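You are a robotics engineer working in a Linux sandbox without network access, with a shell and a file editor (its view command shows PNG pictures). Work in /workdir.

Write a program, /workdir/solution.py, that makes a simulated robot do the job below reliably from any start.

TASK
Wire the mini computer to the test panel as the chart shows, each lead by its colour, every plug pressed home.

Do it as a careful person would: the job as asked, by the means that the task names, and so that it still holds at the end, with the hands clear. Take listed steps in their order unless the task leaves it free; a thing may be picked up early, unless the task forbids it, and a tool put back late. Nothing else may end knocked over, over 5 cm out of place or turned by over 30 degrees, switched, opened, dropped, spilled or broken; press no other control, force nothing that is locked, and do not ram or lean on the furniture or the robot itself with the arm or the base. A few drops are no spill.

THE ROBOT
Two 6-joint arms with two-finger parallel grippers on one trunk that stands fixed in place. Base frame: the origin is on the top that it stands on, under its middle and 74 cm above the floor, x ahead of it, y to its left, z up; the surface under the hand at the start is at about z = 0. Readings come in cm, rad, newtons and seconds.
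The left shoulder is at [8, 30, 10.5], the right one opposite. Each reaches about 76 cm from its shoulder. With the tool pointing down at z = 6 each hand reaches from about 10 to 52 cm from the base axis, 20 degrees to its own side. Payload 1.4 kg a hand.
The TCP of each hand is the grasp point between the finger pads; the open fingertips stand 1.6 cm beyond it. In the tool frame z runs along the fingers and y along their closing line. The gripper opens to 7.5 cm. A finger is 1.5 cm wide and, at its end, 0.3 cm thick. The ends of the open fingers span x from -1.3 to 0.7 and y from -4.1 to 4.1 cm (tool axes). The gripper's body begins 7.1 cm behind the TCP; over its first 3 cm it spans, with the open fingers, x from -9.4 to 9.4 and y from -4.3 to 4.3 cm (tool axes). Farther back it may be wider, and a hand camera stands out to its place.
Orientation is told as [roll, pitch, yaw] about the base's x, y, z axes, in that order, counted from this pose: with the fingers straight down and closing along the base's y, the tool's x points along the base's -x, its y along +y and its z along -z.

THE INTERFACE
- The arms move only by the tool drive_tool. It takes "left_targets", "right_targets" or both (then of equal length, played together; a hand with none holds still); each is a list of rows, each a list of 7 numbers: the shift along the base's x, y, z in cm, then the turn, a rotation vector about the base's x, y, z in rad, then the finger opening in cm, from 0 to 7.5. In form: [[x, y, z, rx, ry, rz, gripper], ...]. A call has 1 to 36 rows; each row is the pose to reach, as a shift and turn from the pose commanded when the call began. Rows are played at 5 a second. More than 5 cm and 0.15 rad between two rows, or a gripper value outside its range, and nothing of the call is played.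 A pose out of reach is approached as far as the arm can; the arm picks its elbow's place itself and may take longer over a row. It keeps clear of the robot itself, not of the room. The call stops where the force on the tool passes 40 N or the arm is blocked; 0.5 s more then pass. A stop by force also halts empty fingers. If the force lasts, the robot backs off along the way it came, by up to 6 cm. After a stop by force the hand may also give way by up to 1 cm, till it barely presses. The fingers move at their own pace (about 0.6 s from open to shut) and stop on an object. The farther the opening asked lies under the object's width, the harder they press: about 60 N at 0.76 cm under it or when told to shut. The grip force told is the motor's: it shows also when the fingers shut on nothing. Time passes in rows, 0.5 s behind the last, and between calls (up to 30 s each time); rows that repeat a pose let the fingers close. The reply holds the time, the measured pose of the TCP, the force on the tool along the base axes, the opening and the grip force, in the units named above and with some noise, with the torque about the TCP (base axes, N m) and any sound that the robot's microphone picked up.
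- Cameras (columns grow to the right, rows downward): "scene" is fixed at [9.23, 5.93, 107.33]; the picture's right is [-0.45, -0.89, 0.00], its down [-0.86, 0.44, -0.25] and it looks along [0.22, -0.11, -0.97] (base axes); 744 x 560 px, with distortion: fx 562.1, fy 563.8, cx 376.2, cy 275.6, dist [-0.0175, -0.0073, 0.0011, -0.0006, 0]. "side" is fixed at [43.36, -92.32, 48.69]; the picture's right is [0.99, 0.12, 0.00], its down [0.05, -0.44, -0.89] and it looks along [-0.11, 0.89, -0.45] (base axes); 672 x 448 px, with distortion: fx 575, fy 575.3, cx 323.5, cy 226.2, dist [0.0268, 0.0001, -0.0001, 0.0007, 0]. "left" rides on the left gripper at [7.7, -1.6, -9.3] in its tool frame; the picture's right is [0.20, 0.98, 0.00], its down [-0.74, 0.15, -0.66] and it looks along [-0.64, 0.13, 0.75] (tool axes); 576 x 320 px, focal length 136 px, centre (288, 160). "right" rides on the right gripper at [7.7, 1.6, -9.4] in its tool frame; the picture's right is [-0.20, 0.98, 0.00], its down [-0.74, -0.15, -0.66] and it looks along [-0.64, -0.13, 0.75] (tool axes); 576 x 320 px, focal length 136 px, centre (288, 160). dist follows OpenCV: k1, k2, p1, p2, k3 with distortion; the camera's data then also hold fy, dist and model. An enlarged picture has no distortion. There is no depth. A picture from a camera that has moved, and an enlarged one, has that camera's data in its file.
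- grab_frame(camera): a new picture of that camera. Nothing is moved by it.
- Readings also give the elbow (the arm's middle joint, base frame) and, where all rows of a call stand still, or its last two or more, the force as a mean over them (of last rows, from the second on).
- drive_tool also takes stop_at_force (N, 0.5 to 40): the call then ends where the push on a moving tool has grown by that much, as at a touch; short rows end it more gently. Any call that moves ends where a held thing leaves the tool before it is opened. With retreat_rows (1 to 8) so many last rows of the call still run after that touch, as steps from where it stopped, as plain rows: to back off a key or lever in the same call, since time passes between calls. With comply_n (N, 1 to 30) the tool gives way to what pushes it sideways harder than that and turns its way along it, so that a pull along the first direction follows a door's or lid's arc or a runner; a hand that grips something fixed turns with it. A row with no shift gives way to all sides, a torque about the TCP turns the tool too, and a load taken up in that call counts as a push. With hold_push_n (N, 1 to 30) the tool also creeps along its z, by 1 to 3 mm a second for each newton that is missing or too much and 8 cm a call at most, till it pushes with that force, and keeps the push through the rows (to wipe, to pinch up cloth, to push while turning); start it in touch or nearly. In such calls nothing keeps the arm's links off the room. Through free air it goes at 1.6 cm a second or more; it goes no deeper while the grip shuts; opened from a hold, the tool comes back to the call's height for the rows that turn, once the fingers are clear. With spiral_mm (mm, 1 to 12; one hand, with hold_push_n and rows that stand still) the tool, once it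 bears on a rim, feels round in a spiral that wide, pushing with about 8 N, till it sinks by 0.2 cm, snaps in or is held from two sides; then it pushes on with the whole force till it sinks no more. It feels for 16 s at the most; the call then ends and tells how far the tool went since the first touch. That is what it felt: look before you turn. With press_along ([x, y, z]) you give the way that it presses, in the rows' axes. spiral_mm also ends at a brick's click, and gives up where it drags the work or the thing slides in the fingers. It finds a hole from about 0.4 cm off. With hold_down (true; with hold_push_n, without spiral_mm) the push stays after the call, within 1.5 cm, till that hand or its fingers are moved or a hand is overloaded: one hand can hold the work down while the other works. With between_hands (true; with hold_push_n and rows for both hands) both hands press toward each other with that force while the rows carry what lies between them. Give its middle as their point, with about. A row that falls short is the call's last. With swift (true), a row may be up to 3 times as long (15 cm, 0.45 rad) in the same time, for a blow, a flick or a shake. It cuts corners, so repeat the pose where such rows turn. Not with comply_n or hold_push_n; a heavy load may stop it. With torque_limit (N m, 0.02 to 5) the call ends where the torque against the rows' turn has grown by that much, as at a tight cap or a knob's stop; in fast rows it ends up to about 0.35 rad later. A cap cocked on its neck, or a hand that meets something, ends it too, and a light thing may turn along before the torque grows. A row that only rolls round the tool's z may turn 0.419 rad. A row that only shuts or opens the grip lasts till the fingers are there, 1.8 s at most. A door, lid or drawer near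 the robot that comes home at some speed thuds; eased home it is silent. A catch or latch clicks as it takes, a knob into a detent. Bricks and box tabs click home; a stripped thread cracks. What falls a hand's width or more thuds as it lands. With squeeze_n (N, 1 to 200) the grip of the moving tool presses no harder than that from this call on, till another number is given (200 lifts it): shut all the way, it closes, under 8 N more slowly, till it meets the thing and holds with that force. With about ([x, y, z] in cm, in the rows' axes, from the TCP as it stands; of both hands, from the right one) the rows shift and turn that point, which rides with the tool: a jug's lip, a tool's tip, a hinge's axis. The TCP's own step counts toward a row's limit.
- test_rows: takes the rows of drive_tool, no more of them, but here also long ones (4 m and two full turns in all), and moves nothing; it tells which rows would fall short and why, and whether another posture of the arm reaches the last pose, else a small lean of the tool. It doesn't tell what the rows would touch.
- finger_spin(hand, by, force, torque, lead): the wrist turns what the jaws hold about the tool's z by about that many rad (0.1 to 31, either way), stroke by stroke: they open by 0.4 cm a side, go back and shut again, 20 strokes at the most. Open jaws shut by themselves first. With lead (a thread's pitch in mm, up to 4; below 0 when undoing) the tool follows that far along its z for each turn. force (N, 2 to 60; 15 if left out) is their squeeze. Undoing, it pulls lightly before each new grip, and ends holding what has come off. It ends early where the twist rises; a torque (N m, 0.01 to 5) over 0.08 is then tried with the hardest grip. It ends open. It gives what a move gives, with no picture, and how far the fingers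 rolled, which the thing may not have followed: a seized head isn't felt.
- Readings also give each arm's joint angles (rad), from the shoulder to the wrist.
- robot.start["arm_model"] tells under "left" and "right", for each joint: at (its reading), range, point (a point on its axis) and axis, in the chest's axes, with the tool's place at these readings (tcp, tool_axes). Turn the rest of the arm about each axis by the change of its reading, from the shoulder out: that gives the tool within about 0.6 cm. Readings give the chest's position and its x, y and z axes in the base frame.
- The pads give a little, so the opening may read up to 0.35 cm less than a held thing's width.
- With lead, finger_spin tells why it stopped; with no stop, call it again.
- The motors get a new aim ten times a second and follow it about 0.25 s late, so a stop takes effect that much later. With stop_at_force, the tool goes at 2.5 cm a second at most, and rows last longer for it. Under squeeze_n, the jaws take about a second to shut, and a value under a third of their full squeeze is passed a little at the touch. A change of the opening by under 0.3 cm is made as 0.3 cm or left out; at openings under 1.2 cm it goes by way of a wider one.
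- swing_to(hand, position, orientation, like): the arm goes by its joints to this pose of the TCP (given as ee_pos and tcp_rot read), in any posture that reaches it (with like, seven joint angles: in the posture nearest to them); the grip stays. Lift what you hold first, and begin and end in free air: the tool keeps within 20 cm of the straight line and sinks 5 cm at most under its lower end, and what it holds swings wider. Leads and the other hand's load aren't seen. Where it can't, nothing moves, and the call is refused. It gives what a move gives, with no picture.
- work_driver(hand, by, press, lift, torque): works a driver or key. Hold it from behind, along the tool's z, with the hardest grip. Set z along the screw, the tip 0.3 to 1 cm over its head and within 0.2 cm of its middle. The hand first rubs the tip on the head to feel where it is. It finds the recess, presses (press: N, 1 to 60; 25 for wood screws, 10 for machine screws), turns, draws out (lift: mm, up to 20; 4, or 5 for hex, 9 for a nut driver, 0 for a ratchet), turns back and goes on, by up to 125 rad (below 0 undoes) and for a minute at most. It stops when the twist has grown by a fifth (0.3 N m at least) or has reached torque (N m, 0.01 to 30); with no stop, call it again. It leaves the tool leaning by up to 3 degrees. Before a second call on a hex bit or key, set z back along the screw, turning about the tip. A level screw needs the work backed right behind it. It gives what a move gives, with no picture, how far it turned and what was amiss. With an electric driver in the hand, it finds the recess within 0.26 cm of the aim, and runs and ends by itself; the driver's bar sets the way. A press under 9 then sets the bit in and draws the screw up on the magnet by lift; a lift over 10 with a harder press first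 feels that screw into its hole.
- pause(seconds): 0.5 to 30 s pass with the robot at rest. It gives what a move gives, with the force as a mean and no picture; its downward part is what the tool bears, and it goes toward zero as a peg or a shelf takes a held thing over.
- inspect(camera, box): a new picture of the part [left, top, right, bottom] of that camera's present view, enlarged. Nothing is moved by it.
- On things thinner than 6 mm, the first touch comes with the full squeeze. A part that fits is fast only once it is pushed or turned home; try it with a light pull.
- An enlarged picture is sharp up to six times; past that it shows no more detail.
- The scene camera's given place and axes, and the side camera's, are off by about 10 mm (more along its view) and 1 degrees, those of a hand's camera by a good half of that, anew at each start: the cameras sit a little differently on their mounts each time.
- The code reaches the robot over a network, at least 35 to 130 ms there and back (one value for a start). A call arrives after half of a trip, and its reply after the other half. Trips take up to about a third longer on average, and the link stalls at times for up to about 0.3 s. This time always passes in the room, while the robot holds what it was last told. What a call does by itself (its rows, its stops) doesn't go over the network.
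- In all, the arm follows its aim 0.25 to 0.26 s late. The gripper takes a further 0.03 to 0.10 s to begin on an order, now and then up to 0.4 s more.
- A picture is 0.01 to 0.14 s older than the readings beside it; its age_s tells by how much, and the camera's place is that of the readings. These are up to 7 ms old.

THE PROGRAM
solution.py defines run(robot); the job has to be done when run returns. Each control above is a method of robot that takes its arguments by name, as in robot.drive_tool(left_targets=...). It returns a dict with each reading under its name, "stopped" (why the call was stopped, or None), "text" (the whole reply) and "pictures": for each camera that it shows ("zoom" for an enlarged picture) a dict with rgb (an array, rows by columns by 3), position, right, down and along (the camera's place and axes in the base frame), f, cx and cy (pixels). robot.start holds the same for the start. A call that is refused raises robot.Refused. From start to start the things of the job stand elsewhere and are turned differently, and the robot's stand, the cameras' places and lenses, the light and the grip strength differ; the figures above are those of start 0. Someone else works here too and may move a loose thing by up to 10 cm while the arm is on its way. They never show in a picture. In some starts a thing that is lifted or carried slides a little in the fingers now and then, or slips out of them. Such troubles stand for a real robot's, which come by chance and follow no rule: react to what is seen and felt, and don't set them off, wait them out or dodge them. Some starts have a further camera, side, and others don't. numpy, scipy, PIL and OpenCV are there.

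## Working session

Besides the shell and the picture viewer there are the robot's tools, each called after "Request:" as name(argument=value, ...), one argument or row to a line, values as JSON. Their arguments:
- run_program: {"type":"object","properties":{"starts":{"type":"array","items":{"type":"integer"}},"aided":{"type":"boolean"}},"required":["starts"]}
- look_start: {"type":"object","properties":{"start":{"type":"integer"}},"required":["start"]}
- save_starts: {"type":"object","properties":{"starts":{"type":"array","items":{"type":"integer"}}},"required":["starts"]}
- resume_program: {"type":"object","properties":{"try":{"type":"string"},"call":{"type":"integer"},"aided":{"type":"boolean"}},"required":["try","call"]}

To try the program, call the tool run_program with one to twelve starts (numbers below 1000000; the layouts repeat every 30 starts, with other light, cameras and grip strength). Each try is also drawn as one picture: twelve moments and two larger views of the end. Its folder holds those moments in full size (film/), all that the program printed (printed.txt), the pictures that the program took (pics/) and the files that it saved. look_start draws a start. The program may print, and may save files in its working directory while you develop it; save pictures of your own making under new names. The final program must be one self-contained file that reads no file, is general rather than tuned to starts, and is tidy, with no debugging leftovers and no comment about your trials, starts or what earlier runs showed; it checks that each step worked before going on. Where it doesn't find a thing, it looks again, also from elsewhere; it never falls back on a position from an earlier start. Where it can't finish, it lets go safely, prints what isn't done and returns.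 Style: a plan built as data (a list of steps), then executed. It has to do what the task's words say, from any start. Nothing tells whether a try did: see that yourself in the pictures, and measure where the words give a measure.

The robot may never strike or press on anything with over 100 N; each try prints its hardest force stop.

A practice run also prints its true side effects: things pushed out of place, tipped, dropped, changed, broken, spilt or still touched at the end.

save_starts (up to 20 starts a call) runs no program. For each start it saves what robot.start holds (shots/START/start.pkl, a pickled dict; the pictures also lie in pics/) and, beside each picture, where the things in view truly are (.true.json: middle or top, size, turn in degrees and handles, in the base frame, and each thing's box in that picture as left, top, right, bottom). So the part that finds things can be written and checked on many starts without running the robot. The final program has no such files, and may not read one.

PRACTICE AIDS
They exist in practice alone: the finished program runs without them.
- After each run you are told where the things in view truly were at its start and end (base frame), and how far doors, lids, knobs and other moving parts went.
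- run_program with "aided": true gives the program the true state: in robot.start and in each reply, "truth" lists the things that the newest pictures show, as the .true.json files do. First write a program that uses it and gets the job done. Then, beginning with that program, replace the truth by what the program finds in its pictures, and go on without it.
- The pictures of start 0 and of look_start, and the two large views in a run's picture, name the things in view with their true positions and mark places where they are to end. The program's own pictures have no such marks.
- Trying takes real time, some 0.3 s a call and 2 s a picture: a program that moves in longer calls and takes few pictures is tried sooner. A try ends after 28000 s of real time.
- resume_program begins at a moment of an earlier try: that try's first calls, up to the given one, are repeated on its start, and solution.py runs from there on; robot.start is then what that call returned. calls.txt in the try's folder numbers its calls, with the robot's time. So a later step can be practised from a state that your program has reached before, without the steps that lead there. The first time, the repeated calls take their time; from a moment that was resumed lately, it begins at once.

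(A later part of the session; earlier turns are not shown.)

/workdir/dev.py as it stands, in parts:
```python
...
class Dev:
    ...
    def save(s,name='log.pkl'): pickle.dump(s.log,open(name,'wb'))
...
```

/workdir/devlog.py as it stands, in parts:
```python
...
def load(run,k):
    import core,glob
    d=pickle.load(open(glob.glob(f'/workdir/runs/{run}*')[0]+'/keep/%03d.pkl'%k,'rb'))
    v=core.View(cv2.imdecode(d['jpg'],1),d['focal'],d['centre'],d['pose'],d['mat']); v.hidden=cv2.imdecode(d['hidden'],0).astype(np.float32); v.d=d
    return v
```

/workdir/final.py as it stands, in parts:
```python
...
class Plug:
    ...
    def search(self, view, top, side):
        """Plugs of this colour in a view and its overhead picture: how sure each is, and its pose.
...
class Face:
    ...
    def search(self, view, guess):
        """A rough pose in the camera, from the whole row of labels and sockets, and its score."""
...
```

Request:
run_program(
  starts=[212,213,215,216,217,219,220,221,222,223,224,225],
)

```text
start 212: the program ran to its end; ended at 748 s after 453 calls; force stops 1, the hardest at 40 N; side effects: none; picture: runs/055_start212/film.png
truly, at the start (base frame, cm): black test lead middle [23.0, 2.0, 0.3]; black lead plug middle [20.8, 34.2, 0.6], turned 4.0 degrees; black lead plug middle [25.3, -30.3, 0.6], turned -176.0 degrees; green test lead middle [35.0, -6.4, 0.3]; green lead plug middle [35.4, 25.1, 0.6], turned 12.0 degrees; green lead plug middle [31.6, -38.0, 0.6], turned 175.0 degrees; red test lead middle [16.3, -9.9, 0.2]; red lead plug middle [15.8, 22.6, 0.5], turned 1.0 degrees; red lead plug middle [16.9, -42.3, 0.5], turned -179.0 degrees; white test lead middle [32.1, -11.8, 0.4]; white lead plug middle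 [30.2, 20.6, 0.5], turned 5.0 degrees; white lead plug middle [35.5, -44.0, 0.5], turned -174.0 degrees; yellow test lead middle [34.8, 1.5, 0.3]; yellow lead plug middle [31.7, 33.6, 0.6], turned 3.0 degrees; yellow lead plug middle [35.4, -30.7, 0.6], turned 178.0 degrees; wiring chart middle [61.3, -12.8, 17.9], turned -91.0 degrees
truly, at the end (base frame, cm): black test lead middle [26.4, 1.6, 1.6]; black lead plug middle [38.9, 23.0, 4.5], turned -90.0 degrees; black lead plug middle [38.9, -20.0, 4.6], turned -90.0 degrees; green test lead middle [27.4, -2.6, 1.6]; green lead plug middle [38.9, 19.0, 4.5], turned -90.0 degrees; green lead plug middle [38.9, -24.0, 4.6], turned -90.0 degrees; red test lead middle [27.3, -8.8, 2.1]; red lead plug middle [39.0, 15.0, 4.5], turned -90.0 degrees; red lead plug middle [39.0, -32.0, 4.6], turned -90.0 degrees; white test lead middle [27.1, -11.0, 1.6]; white lead plug middle [39.0, 11.1, 4.6], turned -91.0 degrees; white lead plug middle [39.0, -28.0, 4.6], turned -90.0 degrees; yellow test lead middle [28.4, -12.3, 1.4]; yellow lead plug middle [39.1, 7.0, 4.5], turned -90.0 degrees; yellow lead plug middle [39.0, -36.0, 4.6], turned -90.0 degrees; thumb nut middle [25.2, -52.3, 1.6], turned 180.0 degrees
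All ten plugs are home.

start 213: the program ran to its end; ended at 1016 s after 632 calls; force stops 1, the hardest at 40 N; side effects: none; picture: runs/055_start213/film.png
truly, at the start (base frame, cm): black test lead middle [31.9, 6.3, 0.3]; black lead plug middle [31.7, 38.5, 0.6], turned 0.0 degrees; black lead plug middle [31.7, -25.9, 0.6], turned -179.0 degrees; green test lead middle [37.5, 2.3, 0.3]; green lead plug middle [38.8, 34.7, 0.6], turned -2.0 degrees; green lead plug middle [36.3, -30.0, 0.6], turned 178.0 degrees; red test lead middle [16.3, -1.7, 0.2]; red lead plug middle [14.9, 30.8, 0.5], turned 2.0 degrees; red lead plug middle [17.7, -34.1, 0.5], turned -178.0 degrees; white test lead middle [30.2, -9.7, 0.3]; white lead plug middle [30.6, 22.7, 0.7], turned -3.0 degrees; white lead plug middle [30.8, -42.0, 0.5], turned 180.0 degrees; yellow test lead middle [25.9, -1.0, 0.3]; yellow lead plug middle [30.4, 31.1, 0.6], turned -9.0 degrees; yellow lead plug middle [21.4, -33.2, 0.6], turned 172.0 degrees; thumb nut middle [25.2, -52.3, 1.6], turned 180.0 degrees
truly, at the end (base frame, cm): black test lead middle [26.4, 1.0, 1.6]; black lead plug middle [38.9, 23.0, 4.6], turned -90.0 degrees; black lead plug middle [38.9, -19.9, 4.6], turned -92.0 degrees; green test lead middle [27.0, -0.6, 1.6]; green lead plug middle [38.9, 19.0, 4.5], turned -90.0 degrees; green lead plug middle [38.9, -23.9, 4.5], turned -91.0 degrees; red test lead middle [27.2, -8.8, 1.9]; red lead plug middle [39.0, 15.0, 4.6], turned -90.0 degrees; red lead plug middle [39.0, -32.0, 4.6], turned -91.0 degrees; white test lead middle [26.8, -7.6, 1.5]; white lead plug middle [39.0, 11.0, 4.6], turned -90.0 degrees; white lead plug middle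 [39.0, -28.0, 4.6], turned -89.0 degrees; yellow test lead middle [28.4, -11.0, 1.8]; yellow lead plug middle [39.1, 7.0, 4.6], turned -90.0 degrees; yellow lead plug middle [39.1, -36.0, 4.6], turned -90.0 degrees; thumb nut middle [25.2, -52.3, 1.6], turned 180.0 degrees
The left hand was to plug the white lead into USB B, but: the fingers do not get down beside the lead
The left hand was to plug the white lead into USB B, but: another cord lies along it
The left hand was to plug the white lead into USB B, but: the fingers did not close on the lead alone
The left hand was to plug the white lead into USB B, but: the fingers did not close on the lead alone
The left hand was to plug the yellow lead into LAN, but: the plug sits askew in the fingers
All ten plugs are home.

start 215: the program ran to its end; ended at 730 s after 423 calls; force stops 0; side effects: none; picture: runs/055_start215/film.png
truly, at the start (base frame, cm): black test lead middle [24.9, -6.1, 0.3]; black lead plug middle [23.4, 26.1, 0.6], turned 12.0 degrees; black lead plug middle [25.6, -38.4, 0.6], turned -178.0 degrees; green test lead middle [34.8, -9.5, 0.3]; green lead plug middle [32.9, 22.8, 0.6], turned 4.0 degrees; green lead plug middle [36.9, -41.8, 0.6], turned -176.0 degrees; red test lead middle [12.5, -16.0, 0.2]; red lead plug middle [10.8, 16.4, 0.5], turned 3.0 degrees; red lead plug middle [14.2, -48.4, 0.5], turned -177.0 degrees; white test lead middle [29.6, -14.3, 0.2]; white lead plug middle [29.0, 18.1, 0.5], turned 1.0 degrees; white lead plug middle [30.3, -46.7, 0.5], turned -179.0 degrees; yellow test lead middle [20.8, -15.7, 0.3]; yellow lead plug middle [21.2, 16.8, 0.6], turned -1.0 degrees; yellow lead plug middle [19.4, -48.2, 0.6], turned 177.0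 degrees; wiring chart middle [61.5, -10.3, 17.9], turned -92.0 degrees
truly, at the end (base frame, cm): black test lead middle [26.3, -4.5, 1.7]; black lead plug middle [38.9, 18.0, 4.5], turned -90.0 degrees; black lead plug middle [38.9, -25.0, 4.5], turned -90.0 degrees; green test lead middle [26.8, -6.1, 1.5]; green lead plug middle [38.9, 14.0, 4.5], turned -90.0 degrees; green lead plug middle [38.9, -29.0, 4.6], turned -90.0 degrees; red test lead middle [27.1, -13.8, 2.3]; red lead plug middle [39.0, 10.0, 4.5], turned -90.0 degrees; red lead plug middle [39.0, -37.0, 4.6], turned -91.0 degrees; white test lead middle [26.6, -14.0, 1.6]; white lead plug middle [39.0, 6.0, 4.6], turned -90.0 degrees; white lead plug middle [39.0, -33.1, 4.6], turned -89.0 degrees; yellow test lead middle [26.1, -19.2, 1.6]; yellow lead plug middle [39.0, 2.0, 4.6], turned -90.0 degrees; yellow lead plug middle [39.1, -41.0, 4.6], turned -90.0 degrees; thumb nut middle [25.2, -57.3, 1.6], turned 180.0 degrees
All ten plugs are home.

start 216: the program ran to its end; ended at 803 s after 500 calls; force stops 0; side effects: none; picture: runs/055_start216/film.png
truly, at the start (base frame, cm): black test lead middle [25.3, 0.7, 0.3]; black lead plug middle [20.3, 32.3, 0.6], turned 14.0 degrees; black lead plug middle [26.6, -31.4, 0.6], turned -178.0 degrees; green test lead middle [38.9, 1.8, 0.3]; green lead plug middle [40.6, 34.1, 0.6], turned -3.0 degrees; green lead plug middle [37.3, -30.5, 0.6], turned 177.0 degrees; red test lead middle [23.2, 6.8, 0.2]; red lead plug middle [27.8, 38.8, 0.5], turned -7.0 degrees; red lead plug middle [18.7, -25.4, 0.5], turned 172.0 degrees; white test lead middle [31.2, -10.2, 0.2]; white lead plug middle [36.1, 21.9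, 0.5], turned -9.0 degrees; white lead plug middle [26.2, -42.3, 0.5], turned 169.0 degrees; yellow test lead middle [14.7, -13.5, 0.3]; yellow lead plug middle [14.2, 19.0, 0.6], turned 1.0 degrees; yellow lead plug middle [15.2, -46.0, 0.6], turned -179.0 degrees; thumb nut middle [25.2, -52.3, 1.6], turned 180.0 degrees
truly, at the end (base frame, cm): black test lead middle [26.3, 1.3, 1.6]; black lead plug middle [38.9, 23.0, 4.5], turned -90.0 degrees; black lead plug middle [38.9, -20.0, 4.5], turned -90.0 degrees; green test lead middle [26.8, -1.2, 1.5]; green lead plug middle [38.9, 19.0, 4.5], turned -90.0 degrees; green lead plug middle [38.9, -24.0, 4.5], turned -90.0 degrees; red test lead middle [27.1, -8.4, 2.0]; red lead plug middle [39.0, 15.0, 4.5], turned -90.0 degrees; red lead plug middle [39.0, -32.0, 4.6], turned -91.0 degrees; white test lead middle [26.6, -8.8, 1.5]; white lead plug middle [39.0, 11.0, 4.5], turned -90.0 degrees; white lead plug middle [39.0, -28.0, 4.6], turned -89.0 degrees; yellow test lead middle [26.0, -14.7, 1.7]; yellow lead plug middle [39.1, 7.0, 4.5], turned -90.0 degrees; yellow lead plug middle [39.0, -36.0, 4.6], turned -90.0 degrees; thumb nut middle [25.2, -52.3, 1.6], turned 180.0 degrees
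All ten plugs are home.

start 217: the program ran to its end; ended at 776 s after 483 calls; force stops 1, the hardest at 40 N; side effects: none; picture: runs/055_start217/film.png
truly, at the start (base frame, cm): black test lead middle [24.5, -1.3, 0.3]; black lead plug middle [24.6, 31.0, 0.6], turned 1.0 degrees; black lead plug middle [26.0, -33.6, 0.6], turned -179.0 degrees; green test lead middle [36.5, 3.3, 0.3]; green lead plug middle [38.2, 35.6, 0.6], turned -3.0 degrees; green lead plug middle [34.8, -29.0, 0.6], turned 177.0 degrees; red test lead middle [16.3, -1.4, 0.2]; red lead plug middle [18.9, 31.0, 0.5], turned -5.0 degrees; red lead plug middle [13.6, -33.7, 0.5], turned 175.0 degrees; white test lead middle [33.3, -11.0, 0.3]; white lead plug middle [38.7, 21.0, 0.5], turned -14.0 degrees; white lead plug middle [29.4, -43.2, 0.5], turned 173.0 degrees; yellow test lead middle [25.0, -1.1, 0.3]; yellow lead plug middle [31.8, 30.4, 0.6], turned -12.0 degrees; yellow lead plug middle [20.8, -32.1, 0.6], turned -167.0 degrees; wiring chart middle [61.2, -10.6, 17.9], turned -89.0 degrees
truly, at the end (base frame, cm): black test lead middle [26.3, -0.1, 1.7]; black lead plug middle [38.9, 23.0, 4.5], turned -90.0 degrees; black lead plug middle [38.9, -20.0, 4.5], turned -90.0 degrees; green test lead middle [26.5, -1.3, 1.4]; green lead plug middle [38.9, 19.0, 4.5], turned -90.0 degrees; green lead plug middle [38.9, -24.0, 4.5], turned -90.0 degrees; red test lead middle [27.2, -8.6, 2.3]; red lead plug middle [39.0, 15.0, 4.5], turned -90.0 degrees; red lead plug middle [39.0, -31.9, 4.6], turned -91.0 degrees; white test lead middle [26.1, -6.6, 1.6]; white lead plug middle [39.0, 11.1, 4.5], turned -91.0 degrees; white lead plug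 middle [39.0, -28.0, 4.6], turned -90.0 degrees; yellow test lead middle [26.3, -13.9, 1.7]; yellow lead plug middle [39.0, 7.0, 4.6], turned -90.0 degrees; yellow lead plug middle [39.0, -36.0, 4.6], turned -90.0 degrees; thumb nut middle [25.2, -52.3, 1.6], turned 180.0 degrees
The right hand was to plug the red lead into DISK, but: the fingers did not close on the lead alone
All ten plugs are home.

start 219: the program ran to its end; ended at 734 s after 440 calls; force stops 1, the hardest at 40 N; side effects: none; picture: runs/055_start219/film.png
truly, at the start (base frame, cm): black test lead middle [26.5, 4.1, 0.3]; black lead plug middle [26.7, 36.4, 0.6], turned 0.0 degrees; black lead plug middle [26.5, -28.3, 0.6], turned 180.0 degrees; green test lead middle [32.5, -10.9, 0.3]; green lead plug middle [35.6, 21.4, 0.6], turned -5.0 degrees; green lead plug middle [29.4, -43.1, 0.6], turned 175.0 degrees; red test lead middle [14.5, -10.3, 0.2]; red lead plug middle [10.9, 21.9, 0.5], turned 6.0 degrees; red lead plug middle [18.2, -42.6, 0.5], turned -173.0 degrees; white test lead middle [38.5, 1.2, 0.2]; white lead plug middle [38.5, 33.6, 0.5], turned 0.0 degrees; white lead plug middle [38.7, -31.3, 0.5], turned -180.0 degrees; yellow test lead middle [23.1, -11.4, 0.3]; yellow lead plug middle [21.9, 21.0, 0.6], turned 2.0 degrees; yellow lead plug middle [24.3, -43.9, 0.6], turned -178.0 degrees; spacer middle [20.8, -52.3, 1.7], turned -90.0 degrees
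truly, at the end (base frame, cm): black test lead middle [27.1, 2.6, 1.6]; black lead plug middle [38.9, 23.0, 4.5], turned -90.0 degrees; black lead plug middle [38.9, -20.0, 4.5], turned -90.0 degrees; green test lead middle [27.3, -2.8, 1.8]; green lead plug middle [38.9, 19.0, 4.6], turned -90.0 degrees; green lead plug middle [38.9, -24.0, 4.5], turned -90.0 degrees; red test lead middle [27.2, -8.3, 1.9]; red lead plug middle [39.0, 15.0, 4.5], turned -90.0 degrees; red lead plug middle [39.0, -32.0, 4.6], turned -91.0 degrees; white test lead middle [26.6, -5.6, 1.7]; white lead plug middle [39.0, 11.0, 4.6], turned -90.0 degrees; white lead plug middle [39.0, -28.0, 4.6], turned -90.0 degrees; yellow test lead middle [27.3, -12.9, 1.6]; yellow lead plug middle [39.0, 7.0, 4.6], turned -90.0 degrees; yellow lead plug middle [39.1, -36.0, 4.6], turned -90.0 degrees; thumb nut middle [25.2, -52.3, 1.6], turned 180.0 degrees
The right hand was to plug the white lead into KEYS, but: the lead is out of reach there
All ten plugs are home.

start 220: the program ran to its end; ended at 843 s after 526 calls; force stops 2, the hardest at 40 N; side effects: none; picture: runs/055_start220/film.png
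truly, at the start (base frame, cm): black test lead middle [20.4, 4.9, 0.3]; black lead plug middle [22.0, 37.2, 0.6], turned -3.0 degrees; black lead plug middle [18.9, -27.4, 0.6], turned 177.0 degrees; green test lead middle [26.5, 1.9, 0.3]; green lead plug middle [25.4, 34.3, 0.6], turned 2.0 degrees; green lead plug middle [27.6, -30.4, 0.6], turned -178.0 degrees; red test lead middle [16.4, 4.6, 0.2]; red lead plug middle [17.7, 36.9, 0.5], turned -4.0 degrees; red lead plug middle [11.5, -27.3, 0.5], turned 161.0 degrees; white test lead middle [31.9, 0.4, 0.2]; white lead plug middle [31.6, 32.9, 0.5], turned 1.0 degrees; white lead plug middle [32.3, -32.0, 0.5], turned -179.0 degrees; yellow test lead middle [14.9, -8.0, 0.3]; yellow lead plug middle [11.8, 24.1, 0.6], turned 4.0 degrees; yellow lead plug middle [17.0, -40.0, 0.6], turned -170.0 degrees; new mainboard middle [34.5, -56.5, 4.2], turned -90.0 degrees
truly, at the end (base frame, cm): black test lead middle [21.5, 5.1, 1.6]; black lead plug middle [33.9, 28.0, 4.5], turned -90.0 degrees; black lead plug middle [33.9, -15.0, 4.6], turned -90.0 degrees; green test lead middle [21.7, 2.4, 1.4]; green lead plug middle [33.9, 24.0, 4.5], turned -90.0 degrees; green lead plug middle [33.9, -19.0, 4.6], turned -90.0 degrees; red test lead middle [22.0, -3.6, 2.0]; red lead plug middle [34.0, 20.0, 4.5], turned -90.0 degrees; red lead plug middle [34.0, -27.0, 4.6], turned -90.0 degrees; white test lead middle [21.0, -1.5, 1.5]; white lead plug middle [34.0, 16.0, 4.6], turned -91.0 degrees; white lead plug middle [34.0, -23.0, 4.6], turned -90.0 degrees; yellow test lead middle [21.5, -9.0, 1.8]; yellow lead plug middle [34.1, 12.0, 4.5], turned -90.0 degrees; yellow lead plug middle [34.1, -31.0,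 4.6], turned -90.0 degrees; thumb nut middle [20.2, -47.3, 1.6], turned 180.0 degrees
The right hand was to plug the yellow lead into TEST NET, but: the fingers did not close on the lead alone
All ten plugs are home.

start 221: the program ran to its end; ended at 748 s after 445 calls; force stops 0; side effects: none; picture: runs/055_start221/film.png
truly, at the start (base frame, cm): black test lead middle [15.1, -13.9, 0.3]; black lead plug middle [15.3, 18.5, 0.6], turned 0.0 degrees; black lead plug middle [15.0, -46.2, 0.6], turned 180.0 degrees; green test lead middle [30.1, -13.4, 0.3]; green lead plug middle [33.9, 18.8, 0.6], turned -6.0 degrees; green lead plug middle [27.5, -45.6, 0.6], turned 174.0 degrees; red test lead middle [11.7, -13.2, 0.2]; red lead plug middle [12.3, 19.3, 0.5], turned -1.0 degrees; red lead plug middle [11.1, -45.6, 0.5], turned 179.0 degrees; white test lead middle [37.6, -12.2, 0.2]; white lead plug middle [37.9, 20.2, 0.5], turned 0.0 degrees; white lead plug middle [37.5, -44.7, 0.5], turned 180.0 degrees; yellow test lead middle [31.7, -5.4, 0.3]; yellow lead plug middle [28.9, 26.5, 0.6], turned 3.0 degrees; yellow lead plug middle [34.1, -37.4, 0.6], turned -177.0 degrees; thumb nut middle [25.2, -52.3, 1.6], turned 180.0 degrees
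truly, at the end (base frame, cm): black test lead middle [26.1, 0.6, 1.6]; black lead plug middle [38.9, 23.0, 4.5], turned -90.0 degrees; black lead plug middle [38.9, -20.0, 4.6], turned -90.0 degrees; green test lead middle [26.6, -4.2, 1.8]; green lead plug middle [38.9, 19.0, 4.5], turned -90.0 degrees; green lead plug middle [38.9, -24.0, 4.5], turned -90.0 degrees; red test lead middle [27.0, -8.1, 2.3]; red lead plug middle [39.0, 15.0, 4.5], turned -90.0 degrees; red lead plug middle [39.0, -32.0, 4.6], turned -92.0 degrees; white test lead middle [26.3, -6.9, 1.5]; white lead plug middle [39.0, 11.0, 4.6], turned -90.0 degrees; white lead plug middle [39.0, -28.0, 4.6], turned -91.0 degrees; yellow test lead middle [27.4, -11.9, 1.6]; yellow lead plug middle [39.0, 7.0, 4.5], turned -90.0 degrees; yellow lead plug middle [39.0, -36.0, 4.5], turned -91.0 degrees; thumb nut middle [25.2, -52.3, 1.6], turned 180.0 degrees
All ten plugs are home.

start 222: the program ran to its end; ended at 712 s after 436 calls; force stops 0; side effects: none; picture: runs/055_start222/film.png
truly, at the start (base frame, cm): black test lead middle [36.5, 6.2, 0.3]; black lead plug middle [42.9, 37.8, 0.6], turned -12.0 degrees; black lead plug middle [30.7, -25.3, 0.6], turned -180.0 degrees; green test lead middle [34.3, 2.1, 0.4]; green lead plug middle [32.9, 34.3, 0.6], turned 2.0 degrees; green lead plug middle [36.2, -29.8, 0.6], turned 171.0 degrees; red test lead middle [14.3, -12.9, 0.2]; red lead plug middle [12.4, 19.5, 0.5], turned 3.0 degrees; red lead plug middle [16.1, -45.3, 0.5], turned -177.0 degrees; white test lead middle [32.3, -10.1, 0.2]; white lead plug middle [29.7, 22.2, 0.5], turned 6.0 degrees; white lead plug middle [35.6, -42.3, 0.5],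 turned -173.0 degrees; yellow test lead middle [25.3, -2.6, 0.3]; yellow lead plug middle [28.3, 29.7, 0.6], turned -5.0 degrees; yellow lead plug middle [22.2, -35.0, 0.6], turned 175.0 degrees; wiring chart middle [61.2, -12.6, 17.9], turned -90.0 degrees
truly, at the end (base frame, cm): black test lead middle [27.3, 0.6, 1.6]; black lead plug middle [38.9, 23.0, 4.5], turned -90.0 degrees; black lead plug middle [38.9, -20.0, 4.5], turned -90.0 degrees; green test lead middle [27.6, -1.4, 1.6]; green lead plug middle [38.9, 19.0, 4.5], turned -90.0 degrees; green lead plug middle [38.9, -24.0, 4.6], turned -90.0 degrees; red test lead middle [27.2, -8.9, 2.1]; red lead plug middle [39.0, 15.0, 4.6], turned -90.0 degrees; red lead plug middle [39.0, -32.0, 4.6], turned -91.0 degrees; white test lead middle [27.5, -9.5, 1.5]; white lead plug middle [39.0, 11.0, 4.6], turned -91.0 degrees; white lead plug middle [39.0, -28.0, 4.6], turned -89.0 degrees; yellow test lead middle [26.2, -14.4, 1.5]; yellow lead plug middle [39.1, 7.0, 4.6], turned -90.0 degrees; yellow lead plug middle [39.1, -36.0, 4.6], turned -90.0 degrees; thumb nut middle [25.2, -52.3, 1.6], turned 180.0 degrees
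All ten plugs are home.

start 223: the program ran to its end; ended at 716 s after 437 calls; force stops 2, the hardest at 40 N; side effects: none; picture: runs/055_start223/film.png
truly, at the start (base frame, cm): black test lead middle [23.6, 2.3, 0.3]; black lead plug middle [23.4, 34.6, 0.6], turned 1.0 degrees; black lead plug middle [23.9, -30.1, 0.6], turned -180.0 degrees; green test lead middle [35.3, 1.8, 0.3]; green lead plug middle [34.7, 34.2, 0.6], turned 1.0 degrees; green lead plug middle [36.0, -30.5, 0.6], turned -179.0 degrees; red test lead middle [18.5, -0.2, 0.2]; red lead plug middle [20.2, 32.1, 0.5], turned -7.0 degrees; red lead plug middle [16.7, -32.6, 0.5], turned 177.0 degrees; white test lead middle [37.9, -7.7, 0.2]; white lead plug middle [38.5, 24.8, 0.5], turned -1.0 degrees; white lead plug middle [37.5, -40.1, 0.5], turned 179.0 degrees; yellow test lead middle [21.3, -8.9, 0.3]; yellow lead plug middle [22.9, 23.5, 0.7], turned -14.0 degrees; yellow lead plug middle [21.8, -41.4, 0.6], turned -179.0 degrees; thumb nut middle [25.2, -52.3, 1.6], turned 180.0 degrees
truly, at the end (base frame, cm): black test lead middle [26.1, 1.3, 1.6]; black lead plug middle [38.9, 23.0, 4.5], turned -91.0 degrees; black lead plug middle [38.9, -20.0, 4.6], turned -90.0 degrees; green test lead middle [26.7, -2.2, 1.5]; green lead plug middle [38.9, 19.0, 4.6], turned -90.0 degrees; green lead plug middle [38.9, -24.0, 4.5], turned -90.0 degrees; red test lead middle [27.4, -8.5, 2.1]; red lead plug middle [39.0, 15.0, 4.5], turned -90.0 degrees; red lead plug middle [39.0, -32.0, 4.6], turned -91.0 degrees; white test lead middle [26.1, -6.3, 1.6]; white lead plug middle [39.0, 11.0, 4.6], turned -90.0 degrees; white lead plug middle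 [39.0, -28.0, 4.6], turned -90.0 degrees; yellow test lead middle [27.1, -13.6, 1.8]; yellow lead plug middle [39.0, 7.0, 4.5], turned -90.0 degrees; yellow lead plug middle [39.0, -36.0, 4.6], turned -91.0 degrees; thumb nut middle [25.2, -52.3, 1.6], turned 180.0 degrees
The right hand was to make room at the green plug, but: the fingers did not close on the lead alone
All ten plugs are home.

start 224: the program ran to its end; ended at 904 s after 527 calls; force stops 0; side effects: none; picture: runs/055_start224/film.png
truly, at the start (base frame, cm): black test lead middle [22.8, -7.4, 0.3]; black lead plug middle [26.2, 24.8, 0.6], turned -7.0 degrees; black lead plug middle [18.9, -39.5, 0.6], turned 174.0 degrees; green test lead middle [35.7, 3.3, 0.3]; green lead plug middle [36.4, 34.7, 0.6], turned -16.0 degrees; green lead plug middle [35.8, -28.6, 0.6], turned -179.0 degrees; red test lead middle [11.9, -14.1, 0.2]; red lead plug middle [11.5, 18.4, 0.5], turned 1.0 degrees; red lead plug middle [12.4, -46.5, 0.5], turned -179.0 degrees; white test lead middle [34.0, -9.6, 0.3]; white lead plug middle [38.2, 22.5, 0.5], turned -2.0 degrees; white lead plug middle [29.0, -41.7, 0.5], turned 172.0 degrees; yellow test lead middle [23.5, -7.8, 0.3]; yellow lead plug middle [22.9, 22.1, 0.6], turned -26.0 degrees; yellow lead plug middle [24.3, -38.5, 0.6], turned 173.0 degrees; spacer middle [20.8, -52.3, 1.7], turned -90.0 degrees
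truly, at the end (base frame, cm): black test lead middle [26.1, 0.5, 1.6]; black lead plug middle [38.9, 23.0, 4.5], turned -90.0 degrees; black lead plug middle [38.9, -20.0, 4.6], turned -90.0 degrees; green test lead middle [26.3, -2.2, 1.6]; green lead plug middle [38.9, 19.0, 4.6], turned -90.0 degrees; green lead plug middle [38.9, -24.0, 4.6], turned -90.0 degrees; red test lead middle [27.2, -8.8, 2.4]; red lead plug middle [39.0, 15.0, 4.5], turned -90.0 degrees; red lead plug middle [39.0, -32.0, 4.6], turned -91.0 degrees; white test lead middle [26.3, -6.9, 1.5]; white lead plug middle [39.0, 11.0, 4.6], turned -90.0 degrees; white lead plug middle [39.0, -28.0, 4.6], turned -90.0 degrees; yellow test lead middle [26.1, -14.0, 1.6]; yellow lead plug middle [39.0, 7.0, 4.5], turned -90.0 degrees; yellow lead plug middle [39.1, -36.0, 4.6], turned -91.0 degrees; thumb nut middle [25.2, -52.3, 1.6], turned 180.0 degrees
The right hand was to plug the white lead into KEYS, but: the plug does not go in
All ten plugs are home.

start 225: the program ran to its end; ended at 644 s after 397 calls; force stops 1, the hardest at 40 N; side effects: none; picture: runs/055_start225/film.png
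truly, at the start (base frame, cm): black test lead middle [21.9, -2.7, 0.3]; black lead plug middle [26.7, 28.9, 0.6], turned -9.0 degrees; black lead plug middle [17.7, -34.0, 0.6], turned -173.0 degrees; green test lead middle [34.3, -1.7, 0.3]; green lead plug middle [30.6, 30.4, 0.6], turned 6.0 degrees; green lead plug middle [38.0, -33.9, 0.6], turned -173.0 degrees; red test lead middle [15.0, -11.2, 0.2]; red lead plug middle [13.1, 21.2, 0.5], turned 3.0 degrees; red lead plug middle [16.8, -43.6, 0.5], turned -177.0 degrees; white test lead middle [34.2, -10.6, 0.3]; white lead plug middle [37.3, 21.1, 0.5], turned 7.0 degrees; white lead plug middle [31.0, -42.2, 0.5], turned -178.0 degrees; yellow test lead middle [21.7, -12.9, 0.3]; yellow lead plug middle [23.0, 19.4, 0.6], turned -2.0 degrees; yellow lead plug middle [20.2, -45.3, 0.6], turned 177.0 degrees; thumb nut middle [25.2, -52.3, 1.6], turned 180.0 degrees
truly, at the end (base frame, cm): black test lead middle [26.2, 0.3, 1.6]; black lead plug middle [38.9, 23.0, 4.5], turned -90.0 degrees; black lead plug middle [38.9, -20.0, 4.5], turned -90.0 degrees; green test lead middle [26.7, -2.2, 1.7]; green lead plug middle [38.9, 19.0, 4.6], turned -91.0 degrees; green lead plug middle [38.9, -24.0, 4.5], turned -90.0 degrees; red test lead middle [27.2, -8.7, 2.4]; red lead plug middle [39.0, 15.0, 4.6], turned -90.0 degrees; red lead plug middle [39.0, -32.0, 4.6], turned -91.0 degrees; white test lead middle [26.3, -8.4, 1.5]; white lead plug middle [39.0, 11.0, 4.6], turned -90.0 degrees; white lead plug middle [39.0, -28.0, 4.6], turned -89.0 degrees; yellow test lead middle [26.2, -14.3, 1.7]; yellow lead plug middle [39.0, 7.0, 4.6], turned -90.0 degrees; yellow lead plug middle [39.0, -36.0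, 4.6], turned -90.0 degrees; thumb nut middle [25.2, -52.3, 1.6], turned 180.0 degrees
The right hand was to plug the green lead into SCREEN, but: the fingers did not close on the lead alone
All ten plugs are home.
```

View /workdir/runs/055_start213/film.png

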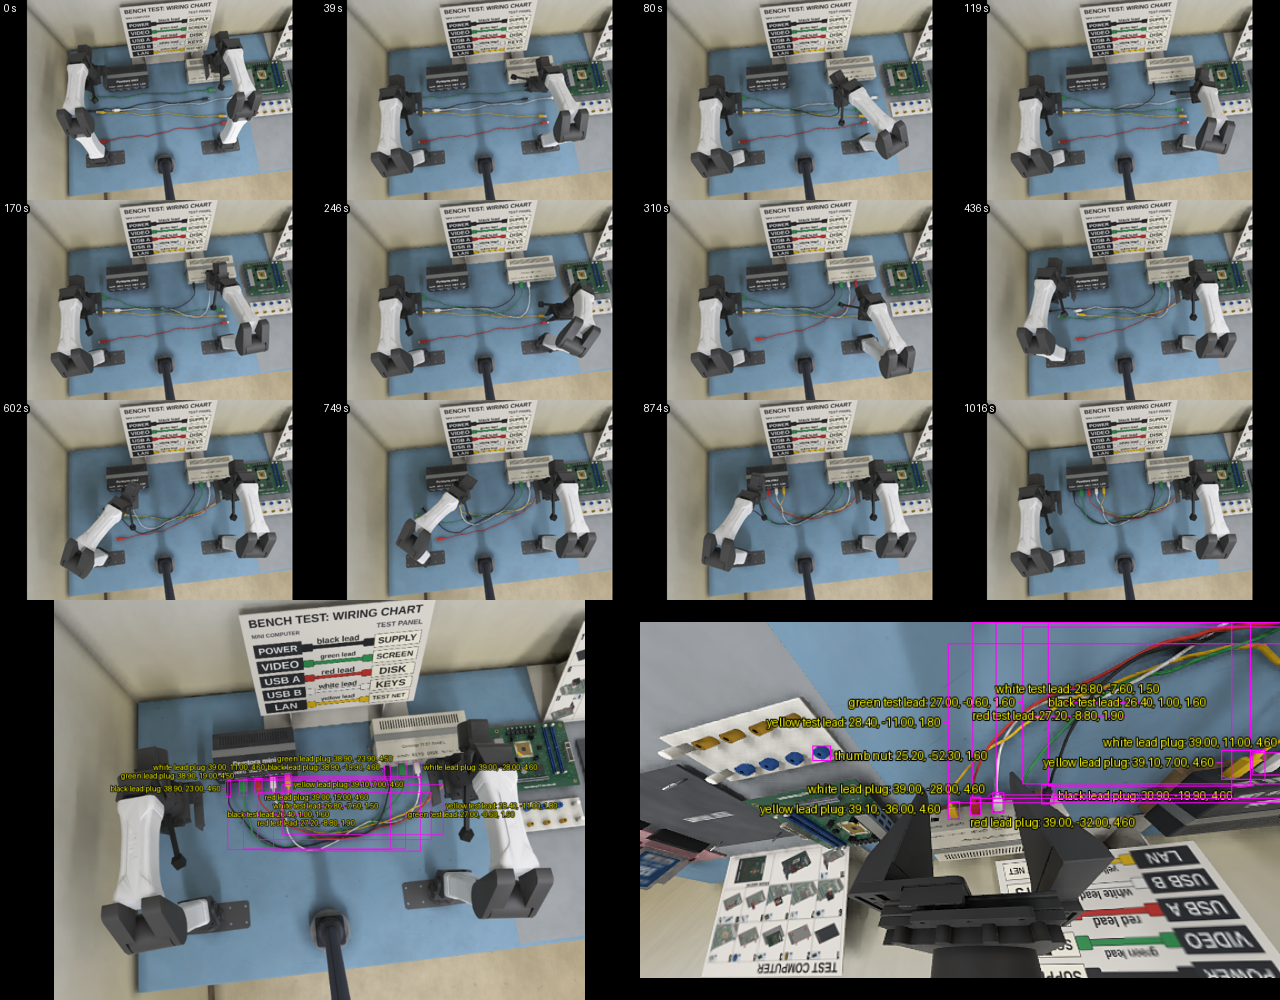

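```bash
cd /workdir && cp -r src src_v13 && cp final.py final_v13.py && ls shots | tr '\n' ' '; ls shots/5 shots/5/pics; cat shots/5/pics/*scene.true.json | head -c 1500; grep -l "wiring chart" shots/*/pics/*.true.json | sed 's/.*pics.//' | sort | uniq -c
```

```text
0 1 10 11 113 116 12 13 14 15 16 17 18 19 2 20 21 22 23 24 25 26 27 28 29 3 4 5 6 62 7 71 8 9 shots/5:
pics
start.pkl

shots/5/pics:
000_left.json
000_left.png
000_left.true.json
000_right.json
000_right.png
000_right.true.json
000_scene.json
000_scene.png
000_scene.true.json
000_side.json
000_side.png
000_side.true.json
{"time_s": 0.0, "things": [{"name": "black test lead", "centre": [24.9, -6.1, 0.3], "corners": [[25.5, -36.0, 0.6], [25.5, -36.0, 0.6], [23.9, 23.7, 0.6], [23.9, 23.7, 0.6]], "top_z": 0.7, "box": [273, 206, 425, 359]}, {"name": "black lead plug", "centre": [23.4, 26.1, 0.6], "size": [1.2, 1.2, 5.1], "yaw": 12.0, "tilt": 90, "foot_top_z": [0.0, 1.2], "box": [259, 196, 275, 207]}, {"name": "black lead plug", "centre": [25.6, -38.4, 0.6], "size": [1.2, 1.2, 5.1], "yaw": -178.0, "tilt": 90, "foot_top_z": [0.0, 1.2], "box": [425, 358, 442, 375]}, {"name": "green test lead", "centre": [34.8, -9.5, 0.3], "corners": [[36.8, -39.4, 0.6], [36.8, -39.4, 0.6], [33.0, 20.3, 0.6], [33.0, 20.3, 0.6]], "top_z": 0.6, "box": [309, 198, 473, 344]}, {"name": "green lead plug", "centre": [32.9, 22.8, 0.6], "size": [2.0, 1.1, 5.1], "yaw": 4.0, "tilt": 90, "foot_top_z": [0.0, 1.1], "box": [296, 187, 311, 199]}, {"name": "green lead plug", "centre": [36.9, -41.8, 0.6], "size": [2.0, 1.1, 5.1], "yaw": -176.0, "tilt": 90, "foot_top_z": [0.0, 1.1], "box": [472, 343, 492, 360]}, {"name": "red test lead", "centre": [12.5, -16.0, 0.2], "corners": [[14.0, -45.8, 0.5], [14.0, -45.8, 0.5], [11.0, 13.9, 0.5], [11.0, 13.9, 0.5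]], "top_z": 0.5, "box": [250, 252, 414, 419]}, {"name": "red lead plug", "centre": [10.8, 16.4, 0.5], "size": [1.6, 1.0, 5.3], "yaw": 3.0, "tilt": 90, "foot_top_z": [0.0, 1.0], "box": [237, 238, 252, 253]}, {"name": "red lead plug", "centre": [14.2, -48.4, 0.5], "size": [1.6, 1.0, 5.3],       8 000_left.true.json
      8 000_right.true.json
      8 000_scene.true.json
      8 000_side.true.json
```

```bash
cd /workdir && cat > /tmp/ch.py <<'EOF'
import pickle,numpy as np,cv2,glob,re
from PIL import Image
by={}
for d in sorted(glob.glob('runs/0*_start*')):
    n=int(re.search(r'start(\d+)',d)[1]); by[n%30]=d
tiles=[]
for k in range(30):
    im=Image.open(by[k]+'/film.png').convert('RGB')
    t=np.array(im.crop((200,600,480,730)).resize((300,140),Image.LANCZOS)).copy()
    cv2.putText(t,str(k),(2,18),0,.6,(255,0,0),2); tiles.append(t)
Image.fromarray(np.vstack([np.hstack(tiles[i:i+5]) for i in range(0,30,5)])).save('v/charts.png')
EOF
python3 /tmp/ch.py
```

```text
(no output)
```

View /workdir/v/charts.png

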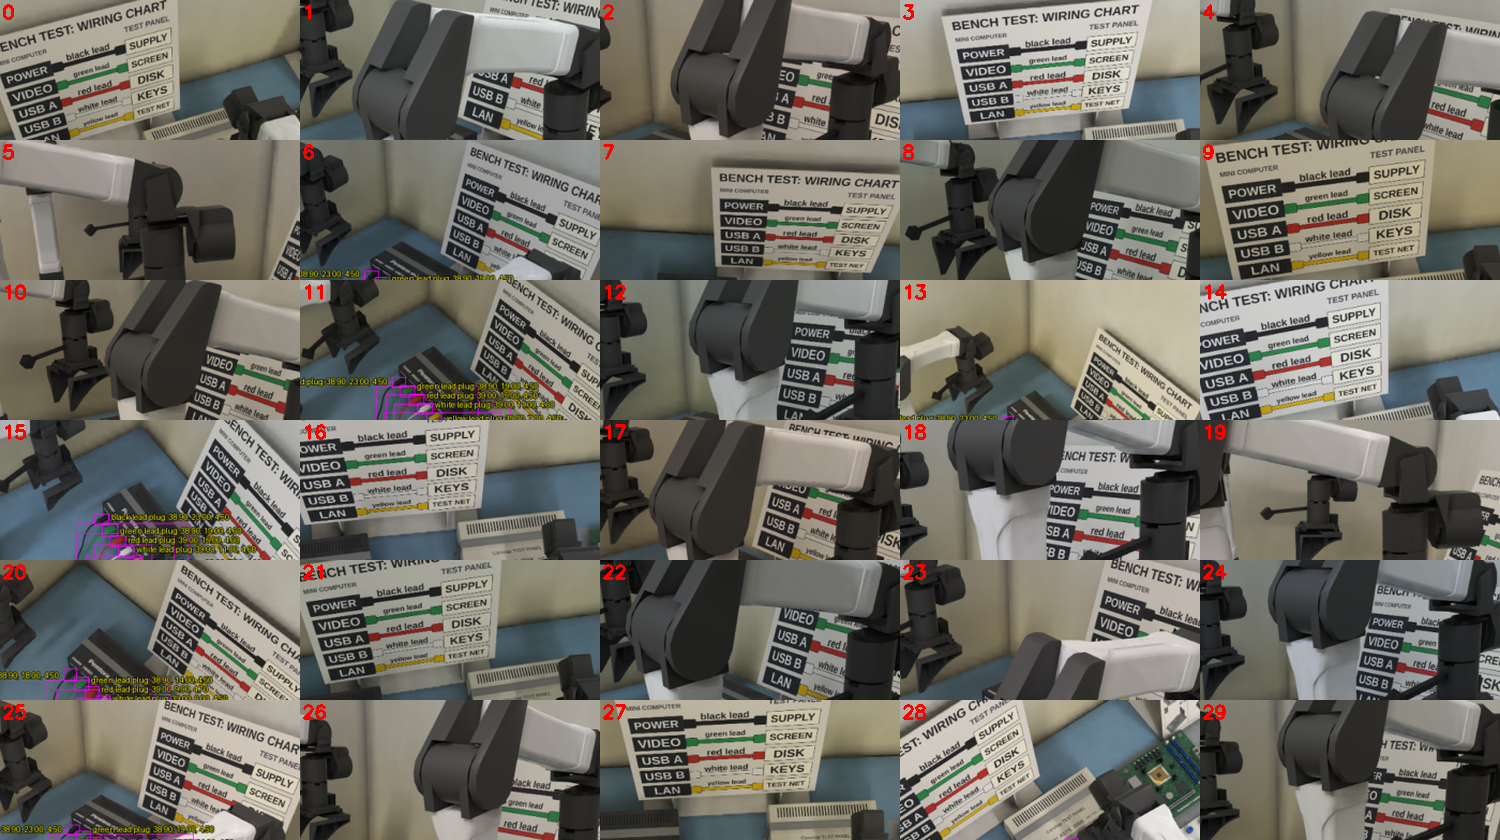

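```bash
cd /workdir && cat > /tmp/ch.py <<'EOF'
import pickle,numpy as np,cv2,glob,re,json
from PIL import Image
tiles=[]
for k in range(30):
    s=pickle.load(open(f'shots/{k}/start.pkl','rb'))
    c=np.array([61.3,-12.,17.9])
    for f in glob.glob(f'shots/{k}/pics/*.true.json'):
        for t in json.load(open(f))['things']:
            if t['name']=='wiring chart': c=np.array(t['centre'])
    row=[]
    for cam in ('scene',):
        p=s['pictures'][cam]
        u,v=np.meshgrid(np.linspace(28,-28,300),np.linspace(16,-16,170))
        P=np.stack([c[0]+v*.3+0*u,c[1]+u,c[2]+v],-1)-np.array(p['position'])
        R=np.array([p['right'],p['down'],p['along']]); q=P@R.T
        x=p['f']*q[...,0]/q[...,2]+p['cx']; y=p['f']*q[...,1]/q[...,2]+p['cy']
        t=cv2.remap(np.asarray(p['rgb'],np.uint8),x.astype('f'),y.astype('f'),cv2.INTER_CUBIC)
    cv2.putText(t,str(k),(2,18),0,.6,(255,0,0),2); tiles.append(t)
Image.fromarray(np.vstack([np.hstack(tiles[i:i+5]) for i in range(0,30,5)])).save('v/charts.png')
EOF
python3 /tmp/ch.py
```

```text
(no output)
```

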